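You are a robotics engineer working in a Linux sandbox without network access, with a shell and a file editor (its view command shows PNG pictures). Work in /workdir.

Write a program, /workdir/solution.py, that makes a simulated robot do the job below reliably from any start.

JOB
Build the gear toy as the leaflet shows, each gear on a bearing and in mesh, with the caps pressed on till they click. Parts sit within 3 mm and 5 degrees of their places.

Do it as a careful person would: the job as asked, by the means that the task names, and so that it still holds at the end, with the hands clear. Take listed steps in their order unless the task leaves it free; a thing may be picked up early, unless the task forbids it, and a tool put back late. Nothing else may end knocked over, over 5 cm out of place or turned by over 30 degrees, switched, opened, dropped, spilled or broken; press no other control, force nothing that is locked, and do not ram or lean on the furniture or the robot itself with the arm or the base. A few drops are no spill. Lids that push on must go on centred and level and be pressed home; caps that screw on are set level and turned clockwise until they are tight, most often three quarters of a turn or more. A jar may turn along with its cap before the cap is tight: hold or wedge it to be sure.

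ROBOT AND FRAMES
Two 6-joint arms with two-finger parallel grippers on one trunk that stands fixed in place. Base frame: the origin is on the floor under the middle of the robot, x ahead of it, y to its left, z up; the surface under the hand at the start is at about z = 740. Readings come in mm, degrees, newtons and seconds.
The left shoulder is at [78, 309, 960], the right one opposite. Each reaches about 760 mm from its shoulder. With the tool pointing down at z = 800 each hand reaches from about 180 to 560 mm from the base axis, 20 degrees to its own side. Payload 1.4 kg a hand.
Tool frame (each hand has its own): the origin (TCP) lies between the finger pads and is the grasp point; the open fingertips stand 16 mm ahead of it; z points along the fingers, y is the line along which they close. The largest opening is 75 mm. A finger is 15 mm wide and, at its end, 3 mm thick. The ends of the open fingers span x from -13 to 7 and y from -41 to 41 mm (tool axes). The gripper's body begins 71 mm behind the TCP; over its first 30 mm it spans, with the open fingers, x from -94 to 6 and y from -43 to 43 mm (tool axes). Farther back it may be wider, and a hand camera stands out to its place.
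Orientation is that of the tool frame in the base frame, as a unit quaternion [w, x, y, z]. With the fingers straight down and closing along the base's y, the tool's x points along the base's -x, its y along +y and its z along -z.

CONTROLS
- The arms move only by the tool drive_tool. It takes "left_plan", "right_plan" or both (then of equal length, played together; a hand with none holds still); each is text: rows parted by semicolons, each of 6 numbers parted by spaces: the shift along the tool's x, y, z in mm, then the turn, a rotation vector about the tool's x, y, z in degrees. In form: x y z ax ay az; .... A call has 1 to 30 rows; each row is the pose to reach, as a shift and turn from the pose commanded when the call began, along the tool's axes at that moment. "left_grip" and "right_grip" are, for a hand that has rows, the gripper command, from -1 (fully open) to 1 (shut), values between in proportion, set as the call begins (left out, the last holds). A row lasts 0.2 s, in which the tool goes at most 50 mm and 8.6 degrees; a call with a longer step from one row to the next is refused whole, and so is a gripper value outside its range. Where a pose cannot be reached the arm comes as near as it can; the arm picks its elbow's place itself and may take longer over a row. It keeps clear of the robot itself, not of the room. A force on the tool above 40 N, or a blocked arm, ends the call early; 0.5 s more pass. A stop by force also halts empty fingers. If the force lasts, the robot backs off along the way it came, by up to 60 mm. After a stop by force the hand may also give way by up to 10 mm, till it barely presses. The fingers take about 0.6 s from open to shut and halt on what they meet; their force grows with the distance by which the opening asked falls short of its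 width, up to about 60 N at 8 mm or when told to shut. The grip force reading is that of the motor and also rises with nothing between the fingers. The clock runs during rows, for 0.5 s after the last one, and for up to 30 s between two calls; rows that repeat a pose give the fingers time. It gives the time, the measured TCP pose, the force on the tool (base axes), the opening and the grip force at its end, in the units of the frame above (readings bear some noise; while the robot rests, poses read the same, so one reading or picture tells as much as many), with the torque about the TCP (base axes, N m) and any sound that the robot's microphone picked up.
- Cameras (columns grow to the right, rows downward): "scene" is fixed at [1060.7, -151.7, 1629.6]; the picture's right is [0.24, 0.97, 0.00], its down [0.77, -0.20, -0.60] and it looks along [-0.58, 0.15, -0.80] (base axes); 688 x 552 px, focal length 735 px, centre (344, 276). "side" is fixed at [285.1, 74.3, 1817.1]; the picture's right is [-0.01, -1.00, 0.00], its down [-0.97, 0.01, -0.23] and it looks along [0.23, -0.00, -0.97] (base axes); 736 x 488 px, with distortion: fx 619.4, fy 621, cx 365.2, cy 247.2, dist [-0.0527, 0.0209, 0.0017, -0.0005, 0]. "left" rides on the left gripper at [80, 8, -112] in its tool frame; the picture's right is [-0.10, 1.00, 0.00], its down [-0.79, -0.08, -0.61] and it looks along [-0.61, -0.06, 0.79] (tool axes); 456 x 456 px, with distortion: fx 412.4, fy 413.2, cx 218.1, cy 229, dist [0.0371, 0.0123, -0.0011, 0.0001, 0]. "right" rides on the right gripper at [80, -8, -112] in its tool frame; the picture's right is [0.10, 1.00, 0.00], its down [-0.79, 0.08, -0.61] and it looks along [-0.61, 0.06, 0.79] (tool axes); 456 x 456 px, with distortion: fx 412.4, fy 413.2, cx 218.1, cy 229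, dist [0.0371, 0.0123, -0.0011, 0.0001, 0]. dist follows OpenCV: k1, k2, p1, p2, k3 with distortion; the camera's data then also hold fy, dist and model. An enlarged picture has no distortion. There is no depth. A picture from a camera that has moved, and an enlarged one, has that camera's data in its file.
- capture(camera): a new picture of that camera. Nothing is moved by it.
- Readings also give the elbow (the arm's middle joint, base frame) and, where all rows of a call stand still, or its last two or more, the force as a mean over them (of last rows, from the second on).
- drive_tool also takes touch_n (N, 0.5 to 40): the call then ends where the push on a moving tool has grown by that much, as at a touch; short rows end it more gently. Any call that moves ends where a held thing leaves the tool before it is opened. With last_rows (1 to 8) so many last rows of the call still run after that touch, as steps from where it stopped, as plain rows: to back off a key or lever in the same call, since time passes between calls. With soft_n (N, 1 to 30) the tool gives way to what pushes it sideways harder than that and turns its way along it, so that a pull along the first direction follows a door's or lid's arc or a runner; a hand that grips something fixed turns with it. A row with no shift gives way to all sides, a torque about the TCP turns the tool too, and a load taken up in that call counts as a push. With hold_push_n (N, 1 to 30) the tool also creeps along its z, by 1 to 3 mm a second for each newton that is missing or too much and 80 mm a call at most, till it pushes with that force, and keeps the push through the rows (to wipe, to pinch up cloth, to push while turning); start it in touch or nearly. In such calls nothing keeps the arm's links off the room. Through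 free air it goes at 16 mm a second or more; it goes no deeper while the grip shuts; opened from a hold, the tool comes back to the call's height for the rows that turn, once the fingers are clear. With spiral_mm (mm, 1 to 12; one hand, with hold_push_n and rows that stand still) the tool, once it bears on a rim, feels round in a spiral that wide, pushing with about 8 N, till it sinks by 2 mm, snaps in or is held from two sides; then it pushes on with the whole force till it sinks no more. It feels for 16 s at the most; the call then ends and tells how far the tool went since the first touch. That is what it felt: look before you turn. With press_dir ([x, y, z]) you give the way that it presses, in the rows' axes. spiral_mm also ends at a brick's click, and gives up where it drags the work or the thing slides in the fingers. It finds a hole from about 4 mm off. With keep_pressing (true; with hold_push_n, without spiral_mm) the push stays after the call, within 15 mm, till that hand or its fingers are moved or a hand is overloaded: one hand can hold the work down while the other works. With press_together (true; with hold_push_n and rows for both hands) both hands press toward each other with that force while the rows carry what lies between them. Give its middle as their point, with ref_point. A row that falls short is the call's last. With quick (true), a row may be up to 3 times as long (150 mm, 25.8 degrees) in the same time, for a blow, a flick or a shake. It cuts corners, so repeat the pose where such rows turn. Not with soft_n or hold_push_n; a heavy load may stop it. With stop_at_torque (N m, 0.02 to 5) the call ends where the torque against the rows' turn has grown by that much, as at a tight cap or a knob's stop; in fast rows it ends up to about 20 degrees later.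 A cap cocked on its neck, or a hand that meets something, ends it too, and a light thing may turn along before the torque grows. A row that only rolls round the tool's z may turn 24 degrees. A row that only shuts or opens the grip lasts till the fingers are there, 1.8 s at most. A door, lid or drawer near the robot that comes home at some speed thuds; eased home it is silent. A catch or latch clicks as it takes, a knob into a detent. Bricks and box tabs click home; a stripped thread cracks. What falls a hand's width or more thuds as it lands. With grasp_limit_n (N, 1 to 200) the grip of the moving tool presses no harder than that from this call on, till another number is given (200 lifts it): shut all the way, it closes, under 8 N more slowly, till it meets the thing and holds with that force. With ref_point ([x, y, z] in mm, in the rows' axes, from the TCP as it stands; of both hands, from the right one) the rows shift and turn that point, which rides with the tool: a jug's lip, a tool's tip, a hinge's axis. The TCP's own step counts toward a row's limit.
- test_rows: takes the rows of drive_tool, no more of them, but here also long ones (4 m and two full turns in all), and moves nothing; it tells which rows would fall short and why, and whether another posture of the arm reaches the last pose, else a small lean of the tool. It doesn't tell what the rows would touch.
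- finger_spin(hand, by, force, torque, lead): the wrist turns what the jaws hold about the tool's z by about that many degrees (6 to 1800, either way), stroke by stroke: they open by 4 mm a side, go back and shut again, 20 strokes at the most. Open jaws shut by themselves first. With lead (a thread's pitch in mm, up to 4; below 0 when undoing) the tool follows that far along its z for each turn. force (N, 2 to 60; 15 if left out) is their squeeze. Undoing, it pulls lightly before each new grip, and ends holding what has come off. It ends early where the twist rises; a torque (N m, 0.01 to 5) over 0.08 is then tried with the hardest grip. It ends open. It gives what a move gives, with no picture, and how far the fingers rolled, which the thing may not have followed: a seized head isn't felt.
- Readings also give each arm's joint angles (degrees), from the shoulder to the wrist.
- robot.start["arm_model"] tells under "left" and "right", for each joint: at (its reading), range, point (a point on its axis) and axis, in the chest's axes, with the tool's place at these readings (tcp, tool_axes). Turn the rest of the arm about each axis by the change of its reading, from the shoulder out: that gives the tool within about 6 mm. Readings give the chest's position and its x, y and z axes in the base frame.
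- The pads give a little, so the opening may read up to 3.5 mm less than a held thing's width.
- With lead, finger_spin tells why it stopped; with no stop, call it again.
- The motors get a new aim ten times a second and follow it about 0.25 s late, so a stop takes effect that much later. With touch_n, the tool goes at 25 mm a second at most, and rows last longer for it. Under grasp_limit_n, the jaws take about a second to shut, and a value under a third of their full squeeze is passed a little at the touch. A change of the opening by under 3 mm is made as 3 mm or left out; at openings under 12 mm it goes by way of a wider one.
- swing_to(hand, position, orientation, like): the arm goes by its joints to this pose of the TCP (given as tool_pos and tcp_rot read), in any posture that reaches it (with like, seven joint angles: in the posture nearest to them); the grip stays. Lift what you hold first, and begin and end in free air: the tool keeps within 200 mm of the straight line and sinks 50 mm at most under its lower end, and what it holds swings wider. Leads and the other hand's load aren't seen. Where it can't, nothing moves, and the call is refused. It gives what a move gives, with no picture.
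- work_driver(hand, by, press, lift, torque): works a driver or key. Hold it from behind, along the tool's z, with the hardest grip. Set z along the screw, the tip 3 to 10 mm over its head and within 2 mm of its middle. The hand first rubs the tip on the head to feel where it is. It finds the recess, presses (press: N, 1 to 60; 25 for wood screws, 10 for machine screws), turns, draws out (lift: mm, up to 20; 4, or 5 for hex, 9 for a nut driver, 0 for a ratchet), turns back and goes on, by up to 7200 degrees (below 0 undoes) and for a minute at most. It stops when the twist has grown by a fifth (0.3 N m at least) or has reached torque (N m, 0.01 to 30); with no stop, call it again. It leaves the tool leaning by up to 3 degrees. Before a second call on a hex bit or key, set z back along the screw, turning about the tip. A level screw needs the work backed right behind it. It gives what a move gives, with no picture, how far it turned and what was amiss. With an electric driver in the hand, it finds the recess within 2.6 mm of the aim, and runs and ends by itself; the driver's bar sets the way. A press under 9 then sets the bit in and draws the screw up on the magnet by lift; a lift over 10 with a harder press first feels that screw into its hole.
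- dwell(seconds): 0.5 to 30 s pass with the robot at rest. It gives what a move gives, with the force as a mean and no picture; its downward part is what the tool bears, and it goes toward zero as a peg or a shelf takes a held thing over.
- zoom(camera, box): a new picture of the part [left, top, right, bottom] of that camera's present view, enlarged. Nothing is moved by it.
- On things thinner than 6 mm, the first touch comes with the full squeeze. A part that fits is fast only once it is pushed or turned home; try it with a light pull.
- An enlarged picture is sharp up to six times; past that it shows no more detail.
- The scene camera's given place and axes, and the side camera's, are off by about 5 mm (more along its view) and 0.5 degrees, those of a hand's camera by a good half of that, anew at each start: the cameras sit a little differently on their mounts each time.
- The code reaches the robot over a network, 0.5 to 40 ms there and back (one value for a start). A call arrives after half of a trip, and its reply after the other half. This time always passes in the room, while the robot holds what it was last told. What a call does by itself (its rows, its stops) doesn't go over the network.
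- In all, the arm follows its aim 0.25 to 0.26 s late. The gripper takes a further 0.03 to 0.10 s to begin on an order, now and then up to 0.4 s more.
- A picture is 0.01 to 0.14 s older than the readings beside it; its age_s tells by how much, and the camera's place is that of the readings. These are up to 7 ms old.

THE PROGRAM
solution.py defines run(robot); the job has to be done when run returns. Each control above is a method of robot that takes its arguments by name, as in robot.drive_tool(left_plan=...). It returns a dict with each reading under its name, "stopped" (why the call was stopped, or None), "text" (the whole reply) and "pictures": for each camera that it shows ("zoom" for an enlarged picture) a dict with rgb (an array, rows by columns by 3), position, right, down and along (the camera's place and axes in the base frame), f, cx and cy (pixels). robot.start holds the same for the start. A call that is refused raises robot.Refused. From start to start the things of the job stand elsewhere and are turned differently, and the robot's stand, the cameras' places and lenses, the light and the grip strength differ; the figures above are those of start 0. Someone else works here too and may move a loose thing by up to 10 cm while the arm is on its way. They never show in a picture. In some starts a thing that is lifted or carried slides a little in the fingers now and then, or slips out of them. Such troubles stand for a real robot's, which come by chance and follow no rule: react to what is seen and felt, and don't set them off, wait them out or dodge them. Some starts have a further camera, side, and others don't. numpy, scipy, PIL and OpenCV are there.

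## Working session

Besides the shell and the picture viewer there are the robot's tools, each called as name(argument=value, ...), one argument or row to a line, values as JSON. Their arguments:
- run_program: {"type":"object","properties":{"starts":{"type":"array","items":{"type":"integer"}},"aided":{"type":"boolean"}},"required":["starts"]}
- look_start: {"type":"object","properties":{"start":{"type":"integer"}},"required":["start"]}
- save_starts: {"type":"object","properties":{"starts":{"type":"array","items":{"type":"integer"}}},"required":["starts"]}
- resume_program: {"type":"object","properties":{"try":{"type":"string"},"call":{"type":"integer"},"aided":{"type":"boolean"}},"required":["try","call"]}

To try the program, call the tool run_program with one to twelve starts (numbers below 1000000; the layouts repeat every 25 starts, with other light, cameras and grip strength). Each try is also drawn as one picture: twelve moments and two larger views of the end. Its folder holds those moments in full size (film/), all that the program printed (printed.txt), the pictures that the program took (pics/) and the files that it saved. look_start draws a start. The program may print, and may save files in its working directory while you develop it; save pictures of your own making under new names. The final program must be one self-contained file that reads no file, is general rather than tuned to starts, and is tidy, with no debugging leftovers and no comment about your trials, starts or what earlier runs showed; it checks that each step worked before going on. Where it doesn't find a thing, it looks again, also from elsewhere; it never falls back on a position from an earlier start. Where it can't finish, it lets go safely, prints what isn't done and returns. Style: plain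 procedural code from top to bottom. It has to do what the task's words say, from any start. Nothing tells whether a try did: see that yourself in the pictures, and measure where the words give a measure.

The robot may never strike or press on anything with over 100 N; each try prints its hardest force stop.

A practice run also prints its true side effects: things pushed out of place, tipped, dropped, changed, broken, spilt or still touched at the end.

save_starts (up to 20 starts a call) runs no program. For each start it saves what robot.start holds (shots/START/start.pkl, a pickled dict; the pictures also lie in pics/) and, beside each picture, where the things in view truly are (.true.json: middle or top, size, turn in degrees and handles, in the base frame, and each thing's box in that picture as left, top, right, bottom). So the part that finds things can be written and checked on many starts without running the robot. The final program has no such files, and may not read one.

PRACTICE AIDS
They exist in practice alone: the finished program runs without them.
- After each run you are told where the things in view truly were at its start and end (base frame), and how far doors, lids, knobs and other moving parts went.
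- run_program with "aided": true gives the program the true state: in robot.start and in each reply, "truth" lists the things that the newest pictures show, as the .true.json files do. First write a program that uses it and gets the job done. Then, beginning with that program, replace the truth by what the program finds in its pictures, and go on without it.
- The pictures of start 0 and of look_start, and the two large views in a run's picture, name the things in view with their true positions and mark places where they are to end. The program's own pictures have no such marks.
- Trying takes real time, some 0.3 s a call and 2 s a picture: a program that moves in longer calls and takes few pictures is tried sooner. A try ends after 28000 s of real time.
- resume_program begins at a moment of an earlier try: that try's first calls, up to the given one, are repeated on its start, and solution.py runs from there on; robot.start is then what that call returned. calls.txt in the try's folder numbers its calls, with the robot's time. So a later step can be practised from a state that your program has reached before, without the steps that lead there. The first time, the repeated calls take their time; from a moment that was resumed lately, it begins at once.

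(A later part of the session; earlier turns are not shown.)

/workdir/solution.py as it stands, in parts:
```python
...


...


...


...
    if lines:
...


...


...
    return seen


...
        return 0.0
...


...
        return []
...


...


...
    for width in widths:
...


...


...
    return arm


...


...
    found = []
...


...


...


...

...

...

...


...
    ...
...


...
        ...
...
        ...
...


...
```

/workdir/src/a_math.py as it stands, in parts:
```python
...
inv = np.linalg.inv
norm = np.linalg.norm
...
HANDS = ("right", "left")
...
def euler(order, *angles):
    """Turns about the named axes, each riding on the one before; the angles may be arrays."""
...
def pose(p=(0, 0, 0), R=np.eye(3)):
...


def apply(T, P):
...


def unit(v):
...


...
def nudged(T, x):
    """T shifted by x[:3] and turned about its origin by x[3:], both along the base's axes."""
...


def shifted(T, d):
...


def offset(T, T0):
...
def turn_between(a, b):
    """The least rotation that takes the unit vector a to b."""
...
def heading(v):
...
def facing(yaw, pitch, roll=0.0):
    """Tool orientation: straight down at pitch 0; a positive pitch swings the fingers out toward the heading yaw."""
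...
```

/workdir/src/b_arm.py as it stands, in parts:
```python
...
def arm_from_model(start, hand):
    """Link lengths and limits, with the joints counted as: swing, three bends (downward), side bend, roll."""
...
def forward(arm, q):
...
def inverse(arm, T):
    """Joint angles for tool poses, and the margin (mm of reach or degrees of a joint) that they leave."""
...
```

```bash
cd /workdir
cat >> src/b_arm.py <<'EOF'


def truly(arm, T):
    """Where the tool really is when the motors read T."""
    return forward(arm, inverse(arm, T)[0] + arm["error"])


def as_read(arm, T):
    """What the motors read when the tool really is at T."""
    return forward(arm, inverse(arm, T)[0] - arm["error"])


def reach_margin(arm, T):
    q, margin = inverse(arm, T)
    return np.minimum(margin, inverse(arm, forward(arm, q - arm["error"]))[1])


EOF
printf '\n\n' >> src/a_math.py
cat > src/c_shapes.py <<'EOF'
# ---------------------------------------------------------------- the shapes of the toy and of the hand
# A shape lists its edges as rings (x, y, radius, z, weight), tubes (x, y, radius, z0, z1, weight) and
# lines (from, to, weight), and what blocks the view as solids (x, y, radius, z0, z1) and convex hulls.

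COLOURS = ("red", "orange", "yellow", "green", "blue")
STEP = 11.0
AXLES = np.array([((i - 2) * 35.5, 10.23 if i % 2 else -10.23, 54.1 + STEP * i) for i in range(5)])
PLATE_TOP, COLLAR_TOP, MAT_THICKNESS = 16.0, 17.1, 9.0
PLATE = np.array([(sx * 95.74 + 13.5 * np.cos(a), sy * 35.41 + 13.5 * np.sin(a))
                  for k, (sx, sy) in enumerate([(1, 1), (-1, 1), (-1, -1), (1, -1)])
                  for a in np.radians(90 * k + np.linspace(0, 90, 5))])
WHEEL_PITCH, PINION_PITCH = 360 / 22, 360 / 10
HANDLE = (19.3, 0.0, 24.6)


def hull(points):
    return np.unique(ConvexHull(points).equations.round(5), axis=0)


def base_shape():
    shape = dict(rings=[], tubes=[], lines=[], solids=[])
    for x, y, top in AXLES:
        shape["rings"] += [(x, -39.64, 5.22, PLATE_TOP + 0.1, 1.5), (x, y, 2.58, top, 1.5), (x, y, 3.84, top - 2.18, 1),
                           (x, y, 8.2, COLLAR_TOP, 0.5)]
        shape["tubes"] += [(x, y, 3.84, COLLAR_TOP, top - 2.18, 1)]
        shape["solids"] += [(x, y, 3.84, PLATE_TOP, top - 2.18), (x, y, 2.58, PLATE_TOP, top)]
    for z, weight in ((3.56, 0.4), (15.56, 1)):
        shape["lines"] += [((*p, z), (*q, z), weight) for p, q in zip(PLATE, np.roll(PLATE, 1, 0))]
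    shape["hulls"] = [hull([(*p, z) for p in PLATE for z in (3.56, 15.56)])]
    return shape


def spacer_shape(height):
    h = height / 2
    rings = [(0, 0, r, side * (h - drop), weight) for side in (-1, 1)
             for r, drop, weight in ((7.87, 0.46, 1), (7.31, 0, 0.4), (4.07, 0.68, 1))]
    return dict(rings=rings, tubes=[(0, 0, 7.87, 0.46 - h, h - 0.46, 1.5)], solids=[(0, 0, 7.87, 0.7 - h, h - 0.7)])


def bearing_shape():
    rings = [(0, 0, r, side * z, weight) for side in (-1, 1)
             for r, z, weight in ((11, 3.03, 1), (8.91, 3.56, 1), (5.94, 3.14, 1), (4.06, 3.0, 0.7))]
    return dict(rings=rings, tubes=[(0, 0, 11, -3.03, 3.03, 1.5)], solids=[(0, 0, 11, -3.0, 3.0)])


def cap_shape():
    return dict(rings=[(0, 0, 9, -6.7, 1), (0, 0, 9, 5, 1), (0, 0, 7, 7, 1), (0, 0, 4.1, -6.8, 1.5)],
                tubes=[(0, 0, 9, -6.7, 5, 1.5)], solids=[(0, 0, 9, -6.7, 5), (0, 0, 7, 0, 7)])


def teeth(count, profile, low, high):
    """Edges of a ring of teeth; the profile gives (radius, half width) from the root to the tip."""
    lines = []
    for R in euler("Z", np.arange(count) * 360 / count):
        for side in (-1, 1):
            flank = [R @ (r, side * w, high) for r, w in profile]
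            lines += [(p, q, 1) for p, q in zip(flank, flank[1:])]
        lines.append((R @ (profile[-1][0], 0, low), R @ (profile[-1][0], 0, high), 0.5))
    return lines


def gear_shape(crank):
    shape = dict(rings=[(0, 0, 24.15, -5, 1), (0, 0, 4.24, 12.08, 2)], solids=[(0, 0, 25.5, -13, -5.1)],
                 lines=teeth(22, [(24.15, 2.09), (27.1, 1.59), (29.5, 0.56)], -12.24, -5))
    if crank:
        x, y, top = HANDLE
        shape["rings"] += [(0, 0, 10.36, 12.5, 1), (0, 0, 10.36, -5, 0.5), (x, y, 4.44, top - 1.5, 1), (x, y, 2.96, top, 1),
                           (x, y, 3.47, -5, 1)]
        shape["tubes"] = [(0, 0, 10.36, -5, 12.5, 1), (x, y, 4.44, top - 13, top - 1.5, 1), (x, y, 3.47, -5, 7, 1)]
        shape["solids"] += [(0, 0, 10.36, -13, 12), (x, y, 3.47, -5, top), (x, y, 4.44, top - 13, top - 1.5)]
    else:
        shape["lines"] += teeth(10, [(9, 0.47), (12.16, 0.49), (14.6, 0.25)], -5, 12.78)
        shape["solids"] += [(0, 0, 9, -13, 12), (0, 0, 12, -13, 9)]
    return shape


def make_kinds():
    """For each kind of part: its size, the width that the fingers take it by and how far down they may reach."""
    kinds = {"bearing": dict(sort="bearing", colour=None, radius=11.0, height=7.0, grip=22.0, depth=10.0, shape=bearing_shape()),
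             "cap": dict(sort="cap", colour=None, radius=9.0, height=14.0, grip=18.0, depth=10.5, shape=cap_shape())}
    for i, colour in enumerate(COLOURS):
        kinds[colour + " gear"] = dict(sort="gear", colour=colour, radius=29.5, height=26.0, grip=20.7 if i == 4 else 29.2,
                                       depth=15.0, shape=gear_shape(i == 4), crank=i == 4)
        if i:
            kinds[colour + " spacer"] = dict(sort="spacer", colour=colour, radius=7.9, height=STEP * i, grip=15.8, depth=17.0,
                                             shape=spacer_shape(STEP * i))
    return {name: dict(kind, name=name) for name, kind in kinds.items()}


def finger_outline(width):
    """The edges of the fingers as the hand's camera sees them, in the tool frame."""
    edges = [((6.2, 3.47, 11.6), (6.2, 7.6, -11.4), 1), ((6.2, 7.6, -11.4), (6.2, 21.8, -45.3), 1),
             ((6.2, 0, 15.7), (6.2, 2.74, 15.7), 4), ((4.2, 0, 15.7), (-6.8, 0.07, 15.7), 1),
             ((-6.8, 0.07, 15.7), (-20.8, 0.25, -0.3), 1), ((-20.8, 0.25, -0.3), (-40.8, 1.56, -25.3), 1)]
    return dict(lines=[(*(np.add([p, q], (0, width / 2, 0)) * (1, side, 1)), weight) for p, q, weight in edges for side in (-1, 1)])


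def finger_pieces(width):
    levels = [(-6, 3.2, 16), (-29, 7.6, -11), (-47, 16, -31), (-66, 22, -46), (-95, 24.5, -53)]
    slices = [np.array([(x, width / 2 + y, z) for x in (front, 7) for y in (0, thick)]) for front, thick, z in levels]
    return [np.r_[a, b] * (1, side, 1) for a, b in zip(slices, slices[1:]) for side in (-1, 1)]


def box(xs, ys, zs):
    return np.array([(x, y, z) for z in zs for x in xs for y in ys], float)


def hand_shape(width):
    pieces = finger_pieces(width) + [box((-95, 7), (-65, 65), (-53, -90))]
    return dict(hulls=[hull(piece) for piece in pieces])


def hand_points(width):
    """Points all over the fingers, the gripper's body and its camera, in the tool frame."""
    pieces = [(piece, (4, 1, 5)) for piece in finger_pieces(width)[:2]] + [(piece, (6, 2, 3)) for piece in finger_pieces(width)[2:]]
    pieces += [(box((-95, 7), (-45, 45), (-56, -88)), (9, 8, 2)), (box((7, 72), (-20, 20), (-116, -128)), (6, 4, 2)),
               (box((72, 100), (-22, 22), (-106, -135)), (4, 5, 3))]
    points = []
    for corners, counts in pieces:
        u, v, w = (np.linspace([1, 0], [0, 1], max(n, 2)) for n in counts)
        points.append(np.einsum("ka,ib,jc,abcd->kijd", w, u, v, corners.reshape(2, 2, 2, 3)).reshape(-1, 3))
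    return np.unique(np.concatenate(points).round(1), axis=0)


BASE_SHAPE = base_shape()
KINDS = make_kinds()


EOF
cat > src/d_vision.py <<'EOF'
# ---------------------------------------------------------------- fitting shapes to the edges in pictures

def project(view, P):
    X = (np.asarray(P, float) - view["T"][:3, 3]) @ view["T"][:3, :3]
    return X[..., :2] / np.maximum(X[..., 2:], 1.0) * view["f"] + view["centre"]


def ray(view, uv):
    d = (np.asarray(uv, float) - view["centre"]) / view["f"]
    return unit(np.concatenate([d, np.ones(d.shape[:-1] + (1,))], -1) @ view["T"][:3, :3].T)


def on_level(view, P, z):
    """The point at height z that lies on the line of sight through P."""
    eye = view["T"][:3, 3]
    return eye + (P - eye) * (z - eye[2]) / (P[2] - eye[2])


def lookup(image, uv):
    return cv2.remap(image, uv.astype(np.float32), None, cv2.INTER_LINEAR, borderMode=cv2.BORDER_CONSTANT)


def edge_field(view, blur):
    """Edges as vectors at twice their angle, in units of the picture's grain."""
    if blur not in view["fields"]:
        lab = cv2.GaussianBlur(cv2.cvtColor(view["rgb"].astype(np.float32) / 255, cv2.COLOR_RGB2Lab), (0, 0), blur)
        gx, gy = cv2.Sobel(lab, cv2.CV_32F, 1, 0, scale=1 / 8), cv2.Sobel(lab, cv2.CV_32F, 0, 1, scale=1 / 8)
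        c, s = (cv2.transform(a, np.float32([[1, 0.6, 0.6]])) for a in (gx * gx - gy * gy, 2 * gx * gy))
        size = np.sqrt(np.hypot(c, s)) + 1e-6
        grain = max(2 * float(np.percentile(size[::3, ::3], 30)), 0.5 / blur)
        view["fields"][blur] = np.dstack([c, s]) / (size * grain)[..., None]
    return view["fields"][blur]


def doubled(normal):
    return np.c_[normal[:, 0] ** 2 - normal[:, 1] ** 2, 2 * normal[:, 0] * normal[:, 1]]


def strength(view, blur, uv, normal, steps):
    """The strength of edges that run across the normals, at the given steps along them."""
    v = lookup(edge_field(view, blur), uv[:, None] + steps[None, :, None] * normal[:, None])
    return np.maximum((v * doubled(normal)[:, None]).sum(2), 0) ** 2 / (np.hypot(v[..., 0], v[..., 1]) + 1e-6)


def squash(g):
    return g * g / (g * g + 4.0)


def edge_points(shape, eye, spacing):
    """Points on a shape's edges, with their directions and weights."""
    found, lines = [], list(shape.get("lines", ()))
    for x, y, r, z, weight in shape.get("rings", ()):
        n = int(np.clip(2 * np.pi * r / spacing, 10, 100))
        a = (np.arange(n) + 0.5) * 2 * np.pi / n
        found.append(np.stack(np.broadcast_arrays(x + r * np.cos(a), y + r * np.sin(a), z, -np.sin(a), np.cos(a), 0, weight), 1))
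    for x, y, r, z0, z1, weight in shape.get("tubes", ()):
        distance = np.hypot(eye[0] - x, eye[1] - y)
        if distance > 1.5 * r:
            for a in np.arctan2(eye[1] - y, eye[0] - x) + np.array([-1, 1]) * np.arccos(r / distance):
                lines.append((*((x + r * np.cos(a), y + r * np.sin(a), z) for z in (z0, z1)), weight))
    if lines:
        p, q, weight = (np.array(column, float) for column in zip(*lines))
        length = norm(q - p, axis=1)
        n = np.clip(length / spacing, 1, 60).astype(int)
        i = np.repeat(np.arange(len(n)), n)
        t = (np.arange(n.sum()) - (np.cumsum(n) - n)[i] + 0.5) / n[i]
        found.append(np.c_[p[i] + t[:, None] * (q - p)[i], unit(q - p)[i], (weight * np.minimum(1, length / spacing))[i]])
    return np.concatenate(found)


def hidden(shape, T, grow, P, eye):
    """Which of the points P the shape, placed at T and grown by a margin, hides from the eye."""
    P, eye = apply(inv(T), P), apply(inv(T), eye)
    D = np.where(np.abs(eye - P) < 1e-6, 1e-6, eye - P)
    blocked = np.zeros(len(P), bool)
    if "solids" in shape:
        x, y, r, z0, z1 = np.array(shape["solids"], float).T[:, :, None]
        u, v = P[:, 0] - x, P[:, 1] - y
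        a, b = D[:, 0] ** 2 + D[:, 1] ** 2, u * D[:, 0] + v * D[:, 1]
        root = np.sqrt(np.maximum(b * b - a * (u * u + v * v - (r + grow) ** 2), 0))
        t0, t1 = (z0 - grow - P[:, 2]) / D[:, 2], (z1 + grow - P[:, 2]) / D[:, 2]
        enter, leave = np.maximum((-b - root) / a, np.minimum(t0, t1)), np.minimum((-b + root) / a, np.maximum(t0, t1))
        blocked |= (np.maximum(enter, 0) < np.minimum(leave, 1)).any(0)
    for planes in shape.get("hulls", ()):
        slope = planes[:, :3] @ D.T + 1e-9
        t = (grow - planes[:, :3] @ P.T - planes[:, 3:]) / slope
        blocked |= np.where(slope < 0, t, 0).max(0) < np.where(slope > 0, t, 1).min(0).clip(None, 1)
    return blocked


def in_sight(view, P, others=()):
    eye, uv = view["T"][:3, 3], project(view, P)
    seen = ((P - eye) @ view["T"][:3, 2] > 20) & (uv > 3).all(1) & (uv < np.array(view["rgb"].shape[1::-1]) - 4).all(1)
    for other in (*view["blockers"], *others):
        seen[seen] = ~hidden(*other, P[seen], eye)
    return seen


def visible_edges(view, shape, T, others=()):
    eye = view["T"][:3, 3]
    edges = edge_points(shape, apply(inv(T), eye), 5.0 * max(norm(T[:3, 3] - eye), 60) / view["f"])
    P = apply(T, edges[:, :3])
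    across = np.abs((edges[:, 3:6] @ T[:3, :3].T * unit(P - eye)).sum(1)) < 0.99
    return edges[across & in_sight(view, P, [(shape, T, -0.12), *others])]


def edges_in_picture(view, T, edges):
    P = apply(T, edges[:, :3])
    uv = project(view, P)
    along = unit(project(view, P + 0.1 * edges[:, 3:6] @ T[:3, :3].T) - uv)
    return P, uv, np.c_[-along[:, 1], along[:, 0]]


def edge_score(view, T, edges):
    """The share of the edges that the picture bears out, 0 to 1."""
    if len(edges) < 8:
        return 0.0
    blur = view["blur"]
    g = strength(view, blur, *edges_in_picture(view, T, edges)[1:], blur * np.array([-0.8, 0, 0.8, -3.5, 3.5]))
    on, off = g[:, :3].max(1), g[:, 3:].mean(1)
    return float(np.average(squash(on) * np.clip(1.5 * (1 - off / (on + 1e-6)), 0, 1), weights=edges[:, 6]))


def best_shifts(view, shape, T, reach, others=(), count=2):
    """(score, pose) of the best matches when the shape is slid across the picture by up to reach mm."""
    edges, eye = visible_edges(view, shape, T, others), view["T"][:3, 3]
    if len(edges) < 12:
        return []
    if "coarse" not in view:
        field = cv2.resize(edge_field(view, 2.4), None, fx=0.5, fy=0.5, interpolation=cv2.INTER_AREA)
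        size = norm(field, axis=2, keepdims=True) + 1e-6
        view["coarse"] = field / size * squash(size)
    pad = int(np.clip(reach * view["f"] / norm(T[:3, 3] - eye) / 2, 2, 90))
    _, uv, normal = edges_in_picture(view, T, edges)
    ij = (uv / 2 + 0.25).astype(int)
    low, high = ij.min(0), ij.max(0) + 1
    template = np.zeros((high[1] - low[1], high[0] - low[0], 2), np.float32)
    np.add.at(template, (ij[:, 1] - low[1], ij[:, 0] - low[0]), doubled(normal) * edges[:, 6:] / edges[:, 6].sum())
    field = cv2.copyMakeBorder(view["coarse"], pad, pad, pad, pad, cv2.BORDER_CONSTANT)
    scores = cv2.matchTemplate(np.ascontiguousarray(field[low[1]:high[1] + 2 * pad, low[0]:high[0] + 2 * pad]), template, cv2.TM_CCORR)
    rows, cols = np.nonzero(scores == cv2.dilate(scores, np.ones((5, 5), np.uint8)))
    middle, found = project(view, T[:3, 3]), []
    for k in np.argsort(-scores[rows, cols])[:count]:
        R = turn_between(ray(view, middle), ray(view, middle + 2 * (np.array([cols[k], rows[k]]) - pad)))
        found.append((float(scores[rows[k], cols[k]]), pose(eye + R @ (T[:3, 3] - eye), T[:3, :3])))
    return found


def match_edges(view, T, edges, width):
    """For each edge point: the distance in pixels to the nearest edge seen, its weight, and its slope by the pose."""
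    P, uv, normal = edges_in_picture(view, T, edges)
    steps = np.arange(-np.ceil(width) - 1, np.ceil(width) + 1.5)
    g = strength(view, view["blur"] if width < 5 else 1.6, uv, normal, steps)
    before, here, after = g[:, :-2], g[:, 1:-1], g[:, 2:]
    merit = ((here >= before) & (here > after)) * np.sqrt(here) * squash(here) * np.exp(-2 * (steps[1:-1] / width) ** 2)
    best = np.arange(len(g)), merit.argmax(1)
    before, here, after, found = before[best], here[best], after[best], merit[best] > 0
    miss = steps[1:-1][best[1]] + 0.5 * (before - after) / np.minimum(before - 2 * here + after, -1e-6)
    X = (P - view["T"][:3, 3]) @ view["T"][:3, :3]
    slope = np.c_[normal, -(normal * X[:, :2]).sum(1) / X[:, 2]] * (view["f"] / X[:, 2:]) @ view["T"][:3, :3].T
    return miss * found, edges[:, 6] * squash(here) * found, np.c_[slope, np.radians(np.cross(P - T[:3, 3], slope))]


def refine(views, shape, T, prior, sigma, others=(), widths=(10, 7, 5, 3, 2.5, 2)):
    """Pulls the pose T onto the edges, held to the pose prior within sigma. Returns pose, score and information."""
    info = held = np.diag(1 / np.square(sigma, dtype=float))
    for width in widths:
        edges = [visible_edges(view, shape, T, others) for view in views]
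        matches = [match_edges(view, T, e, width) for view, e in zip(views, edges) if len(e) >= 8]
        if not matches:
            return T, 0.0, held
        miss, weight, slope = (np.concatenate(column) for column in zip(*matches))
        step = np.zeros(6)
        for scale in (width / 2, width / 3, width / 4, width / 4):
            robust = weight / (1 + ((miss - slope @ step) / scale) ** 2) ** 2 / max(width / 2, 1) ** 2
            info = slope.T @ (slope * robust[:, None]) + held
            step = np.linalg.solve(info, slope.T @ (robust * miss) + held @ offset(prior, T))
        T = nudged(T, step)
    return T, float(np.average([edge_score(v, T, e) for v, e in zip(views, edges)], weights=[len(e) + 1e-6 for e in edges])), info


def search(view, shape, guesses, reach, sigma, others=(), tries=3, widths=(10, 7, 5, 3, 2.5, 2)):
    """The best fit that starts from any of the guessed poses, each slid by up to reach mm."""
    starts = sorted((s for T in guesses for s in best_shifts(view, shape, T, reach, others, max(1, tries // len(guesses)))), key=lambda s: -s[0])
    fits = [refine([view], shape, T, T, sigma, others, widths) for _, T in starts[:tries]]
    return max(fits, key=lambda fit: fit[1], default=(guesses[0], 0.0, np.eye(6)))


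EOF
cat > src/e_motion.py <<'EOF'
# ---------------------------------------------------------------- moving the arms and taking pictures

TRAVEL_HEIGHT = 185.0


class Trouble(Exception):
    """A step did not work out."""


def camera_pose(picture):
    axes = np.array([picture["right"], picture["down"], picture["along"]], float).T
    return pose(picture["position"], Rotation.from_matrix(axes).as_matrix())


def take_readings(arm, reply):
    hand = arm["hand"]
    arm["read"] = pose(reply[hand + "_tool_pos"], Rotation.from_quat(np.roll(reply[hand + "_tcp_rot"], -1)).as_matrix())
    arm["tool"] = truly(arm, arm["read"])
    arm["width"], arm["force"] = reply[hand + "_grip_width"], np.array(reply[hand + "_force"], float)
    return reply


def set_up_arm(robot, hand):
    arm = arm_from_model(robot.start, hand)
    picture = robot.start["pictures"][hand]
    arm.update(robot=robot, side=np.sign(arm["foot"][1]), error=np.zeros(6), trim=np.zeros(6), held=None,
               lens=dict(f=picture["f"], centre=np.array([picture["cx"], picture["cy"]]), size=np.array(picture["rgb"].shape[1::-1])))
    take_readings(arm, robot.start)
    arm["aim"] = arm["read"]
    arm["mount"] = arm["given_mount"] = inv(arm["read"]) @ camera_pose(picture)
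    return arm


def swing(arm, T):
    """A free move by the joints."""
    aim = as_read(arm, T)
    try:
        reply = arm["robot"].swing_to(hand=arm["hand"], position=aim[:3, 3].tolist(),
                                      orientation=np.roll(Rotation.from_matrix(aim[:3, :3]).as_quat(), 1).tolist())
    except arm["robot"].Refused as refusal:
        raise Trouble("the %s arm cannot swing there (%s)" % (arm["hand"], refusal))
    take_readings(arm, reply)
    arm["aim"], arm["trim"] = arm["read"] if reply["stopped"] else aim, np.zeros(6)
    if reply["stopped"]:
        raise Trouble("the %s arm was stopped: %s" % (arm["hand"], reply["stopped"]))


def drive(arm, aims, speed, **options):
    """Sends the arm's aim along straight lines through the given poses (as read), at speed mm/s."""
    rows, last = [], arm["aim"]
    for aim in aims:
        step = offset(aim, last)
        count = int(np.ceil(max(norm(step[:3]) / (0.2 * speed), norm(step[3:]) / min(7, 0.1 * speed), 1)))
        rows += [nudged(last, step * k / count) for k in range(1, count + 1)]
        last = aim
    for first in range(0, len(rows), 30):
        moves = inv(arm["aim"]) @ np.array(rows[first:first + 30])
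        plan = ";".join(" ".join("%.3f" % v for v in row) for row in offset(moves, np.eye(4)))
        reply = take_readings(arm, arm["robot"].drive_tool(**{arm["hand"] + "_plan": plan}, **options))
        arm["aim"] = arm["read"] if reply["stopped"] else arm["aim"] @ moves[-1]
        if reply["stopped"]:
            break
    return reply


def move(arm, path, speed=120.0, within=np.inf, **options):
    """Moves the tool through true poses in free air; the last is trimmed till the readings put it within so many mm."""
    aims = as_read(arm, np.array(path, float).reshape(-1, 4, 4))
    for _ in range(6):
        reply = drive(arm, [nudged(aim, arm["trim"]) for aim in aims], speed, **options)
        if reply["stopped"]:
            raise Trouble("the %s arm was stopped: %s" % (arm["hand"], reply["stopped"]))
        aims, miss = aims[-1:], offset(aims[-1], arm["read"])
        arm["trim"] = np.clip(arm["trim"] + 0.6 * miss, [-5] * 3 + [-1] * 3, [5] * 3 + [1] * 3)
        if norm(miss[:3] * (1, 1, 0.6)) < within:
            break


def grip_option(arm, width):
    return {arm["hand"] + "_grip": float(np.clip(1 - width / 37.5, -1, 1))}


def set_fingers(arm, width, **options):
    return drive(arm, [arm["aim"]], 50, **grip_option(arm, width), **options)


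def place_view(arm, view):
    """Gives a picture its true camera pose, and the hand as something that blocks its sight."""
    view["tool"] = truly(arm, view["read"])
    view["T"], view["blockers"] = view["tool"] @ arm["mount"], [(hand_shape(view["width"]), view["tool"], 0.5)]
    return view


def picture(arm, middle=None, half=0.0):
    """The hand camera's whole view, or the part within half mm of the point middle, enlarged."""
    lens = arm["lens"]
    corners = np.r_[0, 0, lens["size"]]
    if middle is not None:
        camera = dict(lens, T=arm["tool"] @ arm["mount"])
        side = np.clip(half * lens["f"] / norm(middle - camera["T"][:3, 3]), lens["size"][0] / 12, lens["size"].min() / 2)
        uv = np.clip(project(camera, middle), side, lens["size"] - side)
        corners = np.r_[uv - side, uv + side]
    reply = take_readings(arm, arm["robot"].zoom(camera=arm["hand"], box=[int(v) for v in corners]))
    shot = reply["pictures"]["zoom"]
    return place_view(arm, dict(rgb=np.ascontiguousarray(shot["rgb"]), f=float(shot["f"]), centre=np.array([shot["cx"], shot["cy"]]) - 0.5,
                                read=camera_pose(shot) @ inv(arm["given_mount"]), width=arm["width"], fields={}, blur=0.9))


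def park(cell, arm):
    swing(arm, pose(arm["foot"] * (1, 1, 0) + (200, arm["side"] * 130, cell["table"] + 250), facing(0, 0)))


EOF
cat > src/f_calibrate.py <<'EOF'
# ---------------------------------------------------------------- finding the base and calibrating on it

GRID_ORIGIN, GRID_SIZE = np.array([120.0, -660.0]), (720, 1320)


def top_down(view, z, scale):
    """The picture laid onto the level z (rows along x, columns along y, scale mm a cell), and where it is valid."""
    x, y = (GRID_ORIGIN[k] + np.arange(0, GRID_SIZE[k], scale) for k in (0, 1))
    P = np.stack(np.broadcast_arrays(x[:, None], y[None, :], z), -1)
    coarse = P[::4, ::4]
    valid = in_sight(view, coarse.reshape(-1, 3)).reshape(coarse.shape[:2]).astype(np.uint8)
    valid = cv2.erode(valid, np.ones((2, 2), np.uint8), anchor=(0, 0)).repeat(4, 0).repeat(4, 1)[:len(x), :len(y)]
    return lookup(view["rgb"], project(view, P)), valid > 0


def guess_base(view, z):
    """Poses at which the dark plate could lie in this picture."""
    image, valid = top_down(view, z + PLATE_TOP, 4)
    grey = image.max(2).astype(np.float32)
    dark = np.where(grey < 0.5 * np.percentile(grey[valid], 70), 1.0, -1.0).astype(np.float32) * valid
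    found = []
    for yaw in range(0, 180, 6):
        outline = PLATE @ euler("Z", yaw)[:2, :2].T
        template = np.zeros((81, 81), np.float32)
        for grow, value in ((1.25, -1), (1.0, 1)):
            cv2.fillConvexPoly(template, np.int32(np.round(40 + outline[:, ::-1] * grow / 4)), value)
        fit = cv2.filter2D(dark, -1, template, borderType=cv2.BORDER_CONSTANT) - cv2.filter2D(np.maximum(-dark, 0), -1, np.abs(template), borderType=cv2.BORDER_CONSTANT)
        _, score, _, (col, row) = cv2.minMaxLoc(fit)
        found.append((score, yaw, np.r_[GRID_ORIGIN + 4 * np.array([row, col]), z]))
    return [pose(p, euler("Z", yaw + flip)) for _, yaw, p in sorted(found, key=lambda f: -f[0])[:3] for flip in (0, 180)]


def fit_base_from_afar(view, guesses, reach):
    return search(view, BASE_SHAPE, guesses, reach, (25, 25, 25, 5, 5, 5), tries=6, widths=(16, 12, 10, 7, 5, 3, 2.5, 2))


def find_base(cell, arm):
    """Looks over the middle of the table, from several places if need be. Returns the view and the fit."""
    for x, y in ((330, 60), (330, -60), (330, 180), (400, 0), (260, 0), (330, 320)):
        swing(arm, pose((x, arm["side"] * y, cell["table"] + 260), facing(0, 5)))
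        view = picture(arm)
        fit = fit_base_from_afar(view, guess_base(view, cell["table"] + MAT_THICKNESS), 20)
        if fit[1] > 0.5 and len(visible_edges(view, BASE_SHAPE, fit[0])) > 120:
            return view, fit
    raise Trouble("the toy's base is not to be seen")


def fit_mount(arm, views):
    """Moves the camera on its mount till the fingers appear where the pictures show them."""
    rgb = np.mean([view["rgb"] for view in views], 0).astype(np.uint8)
    view = dict(views[0], rgb=rgb, T=arm["given_mount"], blockers=[], fields={})
    view.pop("coarse", None)
    T, score, _ = search(view, finger_outline(view["width"]), [np.eye(4)], 9, (10, 10, 10, 0.01, 0.01, 0.01))
    if score > 0.6:
        arm["mount"] = shifted(arm["given_mount"], -T[:3, 3])
    return score > 0.6


def fit_joint_errors(cell, sightings):
    """Finds the offsets of the joints with which all sightings put the base at one level place."""
    arms, start = list(cell["arms"].values()), cell["base"]

    def unpack(x):
        for arm, values in zip(arms, x[:12].reshape(2, 6)):
            arm["error"] = values
        return pose(start[:3, 3] + x[12:15], euler("Z", heading(start[:3, 0]) + x[15]))

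    def misses(x):
        base = unpack(x)
        rows = [weight @ offset(truly(arm, read) @ arm["mount"] @ seen, base) for arm, read, seen, weight in sightings]
        return np.r_[np.concatenate(rows), x[:12] / 3, (base[2, 3] - cell["table"] - MAT_THICKNESS) / 6]

    cell["base"] = unpack(least_squares(misses, np.r_[arms[0]["error"], arms[1]["error"], 0, 0, 0, 0], loss="soft_l1").x)


def calibration_poses(cell, arm, count):
    """Poses that look at the base from safe heights, as unlike each other in the joints as can be."""
    target = apply(cell["base"], (0, 0, 30))
    toward = heading(target - arm["foot"])
    yaw, pitch, roll, distance = (a.ravel() for a in np.meshgrid(toward + np.arange(-75, 76, 15), np.arange(-10, 46, 5), (-30, 0, 30), (280, 340, 400)))
    R = facing(yaw, pitch, roll)
    poses = pose(target - (R @ (arm["mount"] @ np.r_[0, -0.22, 0.97, 0])[:3]) * distance[:, None] - R @ arm["mount"][:3, 3], R)
    q, margin = inverse(arm, poses)
    lowest = apply(poses, hand_points(75))[..., 2].min(1)
    good = (margin > 10) & (lowest > cell["table"] + 165) & (poses[:, 1, 3] * arm["side"] > -90) & (poses[:, 0, 3] > 260) & (poses[:, 0, 3] < 620)
    q, poses, chosen = q[good], poses[good], [inverse(arm, arm["tool"])[0]]
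    for _ in range(count):
        k = norm(q[:, None] - np.array(chosen), axis=2).min(1).argmax()
        chosen.append(q[k])
    tour = [chosen.pop(0)]
    while chosen:
        tour.append(chosen.pop(int(norm(np.array(chosen) - tour[-1], axis=1).argmin())))
    return forward(arm, np.array(tour[1:]))


def calibrate(cell):
    """Learns how each hand's camera sits and how far the joints' readings are off."""
    sightings = []
    for arm in cell["arms"].values():
        park(cell, arm)
    for arm in cell["arms"].values():
        view, fit = find_base(cell, arm)
        cell.setdefault("base", fit[0])
        views, count = [], 0
        for T in [*calibration_poses(cell, arm, 7), None]:
            views.append(view)
            mounted = fit_mount(arm, views)
            if fit[1] > 0.45:
                spread = inv(fit[2]) + np.diag([1.0, 1.0, 1.0, 0.25, 0.25, 0.25]) ** 2
                sightings.append((arm, view["read"], inv(view["T"]) @ fit[0], np.linalg.cholesky(inv(spread)).T))
                fit_joint_errors(cell, sightings)
                count += 1
            if T is not None:
                swing(arm, T)
                view = picture(arm)
                fit = fit_base_from_afar(view, [cell["base"]], 30)
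        if count < 4 or not mounted:
            raise Trouble("the %s hand's camera could not be calibrated" % arm["hand"])
        park(cell, arm)
    cell["table"] = cell["base"][2, 3] - MAT_THICKNESS


EOF
cat > devlib.py <<'EOF'
# development helpers, exec'd after the sources
import os,pickle,time,sys
np.set_printoptions(precision=2,suppress=True,linewidth=190)
def draw(view,shape,T,others=(),im=None,col=(255,0,255),k=1.0):
    if im is None: im=cv2.resize(view['rgb'],None,fx=k,fy=k,interpolation=cv2.INTER_CUBIC)
    e=visible_edges(view,shape,T,others)
    for u in project(view,apply(T,e[:,:3])): cv2.circle(im,tuple(np.round((u+.5)*k-.5).astype(int).tolist()),1 if k>1.3 else 0,col,-1)
    return im
def slim(view): return {k:v for k,v in view.items() if k not in('fields','coarse','blockers')}
def fat(view): return dict(view,fields={},blockers=[(hand_shape(view['width']),view['tool'],0.5)])
LOG=[None]
def log(*a):
    if LOG[0] is None: LOG[0]=open('log.txt','w')
    print(*[round(x,2) if isinstance(x,float) else x for x in a],file=LOG[0],flush=True)
EOF
cat > exp2.py <<'EOF'
_fj=fit_joint_errors
def fit_joint_errors(cell,s):
    _fj(cell,s);cell['sight']=s
_fb=fit_base_from_afar
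CAL=[]
def fit_base_from_afar(view,g,reach):
    t=time.time();f=_fb(view,g,reach);log('base',f[1],len(visible_edges(view,BASE_SHAPE,f[0])),f[0][:3,3],offset(f[0],g[0]),time.time()-t);CAL.append((slim(view),f));return f
def run(robot):
    t=time.time()
    cell=dict(arms={h:set_up_arm(robot,h) for h in HANDS},table=740.0)
    try: calibrate(cell)
    finally: pickle.dump(CAL,open('cal.pkl','wb'))
    r=np.array([offset(truly(a,rd)@a['mount']@seen,cell['base']) for a,rd,seen,w in cell['sight']])
    print(len(r),r.std(0),cell['base'][:3,3],round(heading(cell['base'][:3,0]),1),round(time.time()-t))
    for a in cell['arms'].values(): log(a['error'],a['mount'][:3,3])
    out=[]
    for a in cell['arms'].values():
        for y in (420,250,80):
            swing(a,pose((330,a['side']*y,1000),facing(0,0)));out.append((a['hand'],slim(picture(a))))
        park(cell,a)
    pickle.dump((dict(cell,sight=None,arms={h:dict(a,robot=None) for h,a in cell['arms'].items()}),out),open('survey.pkl','wb'))
EOF
cat > build.sh <<'EOF'
#!/bin/sh
cd /workdir && cat src/*.py "$@" > solution.py && python3 -c "import solution"
EOF
chmod +x build.sh; ./build.sh devlib.py exp2.py; python3 -c "
from solution import *
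print(len(hand_points(30)))
s=pickle.load(open('shots/0/start.pkl','rb'))
class R: start=s
a=set_up_arm(R,'right');print(a['mount'])
cell=dict(base=pose([560,-14,749]),table=740.)
P=calibration_poses(cell,a,7);print(np.c_[P[:,:3,3],inverse(a,P)[0]])
"
```

```text
492
[[   0.1    -0.79   -0.61   80.95]
 [   1.      0.08    0.06   -8.34]
 [  -0.     -0.61    0.79 -111.85]
 [   0.      0.      0.      1.  ]]
[[ 378.79 -126.72  933.5    28.28  -90.39  106.13   39.27    0.85   -1.22]
 [ 452.7  -190.66  942.37   13.52  -81.86   95.01   45.94   17.31  -56.43]
 [ 559.35 -206.16  959.23    6.28  -45.72   35.29   88.48   27.72  -95.53]
 [ 503.89 -121.88  943.02   18.3   -39.52   26.5    91.66   16.57  -24.81]
 [ 452.78  -15.59  952.75   33.69  -45.37   34.6    86.54   -4.81   48.32]
 [ 369.75   75.34  937.86   56.88  -54.     55.21   76.65  -33.08   98.5 ]
 [ 350.57  -31.76  937.86   44.57  -84.34   98.93   44.13  -16.56   55.14]]
```

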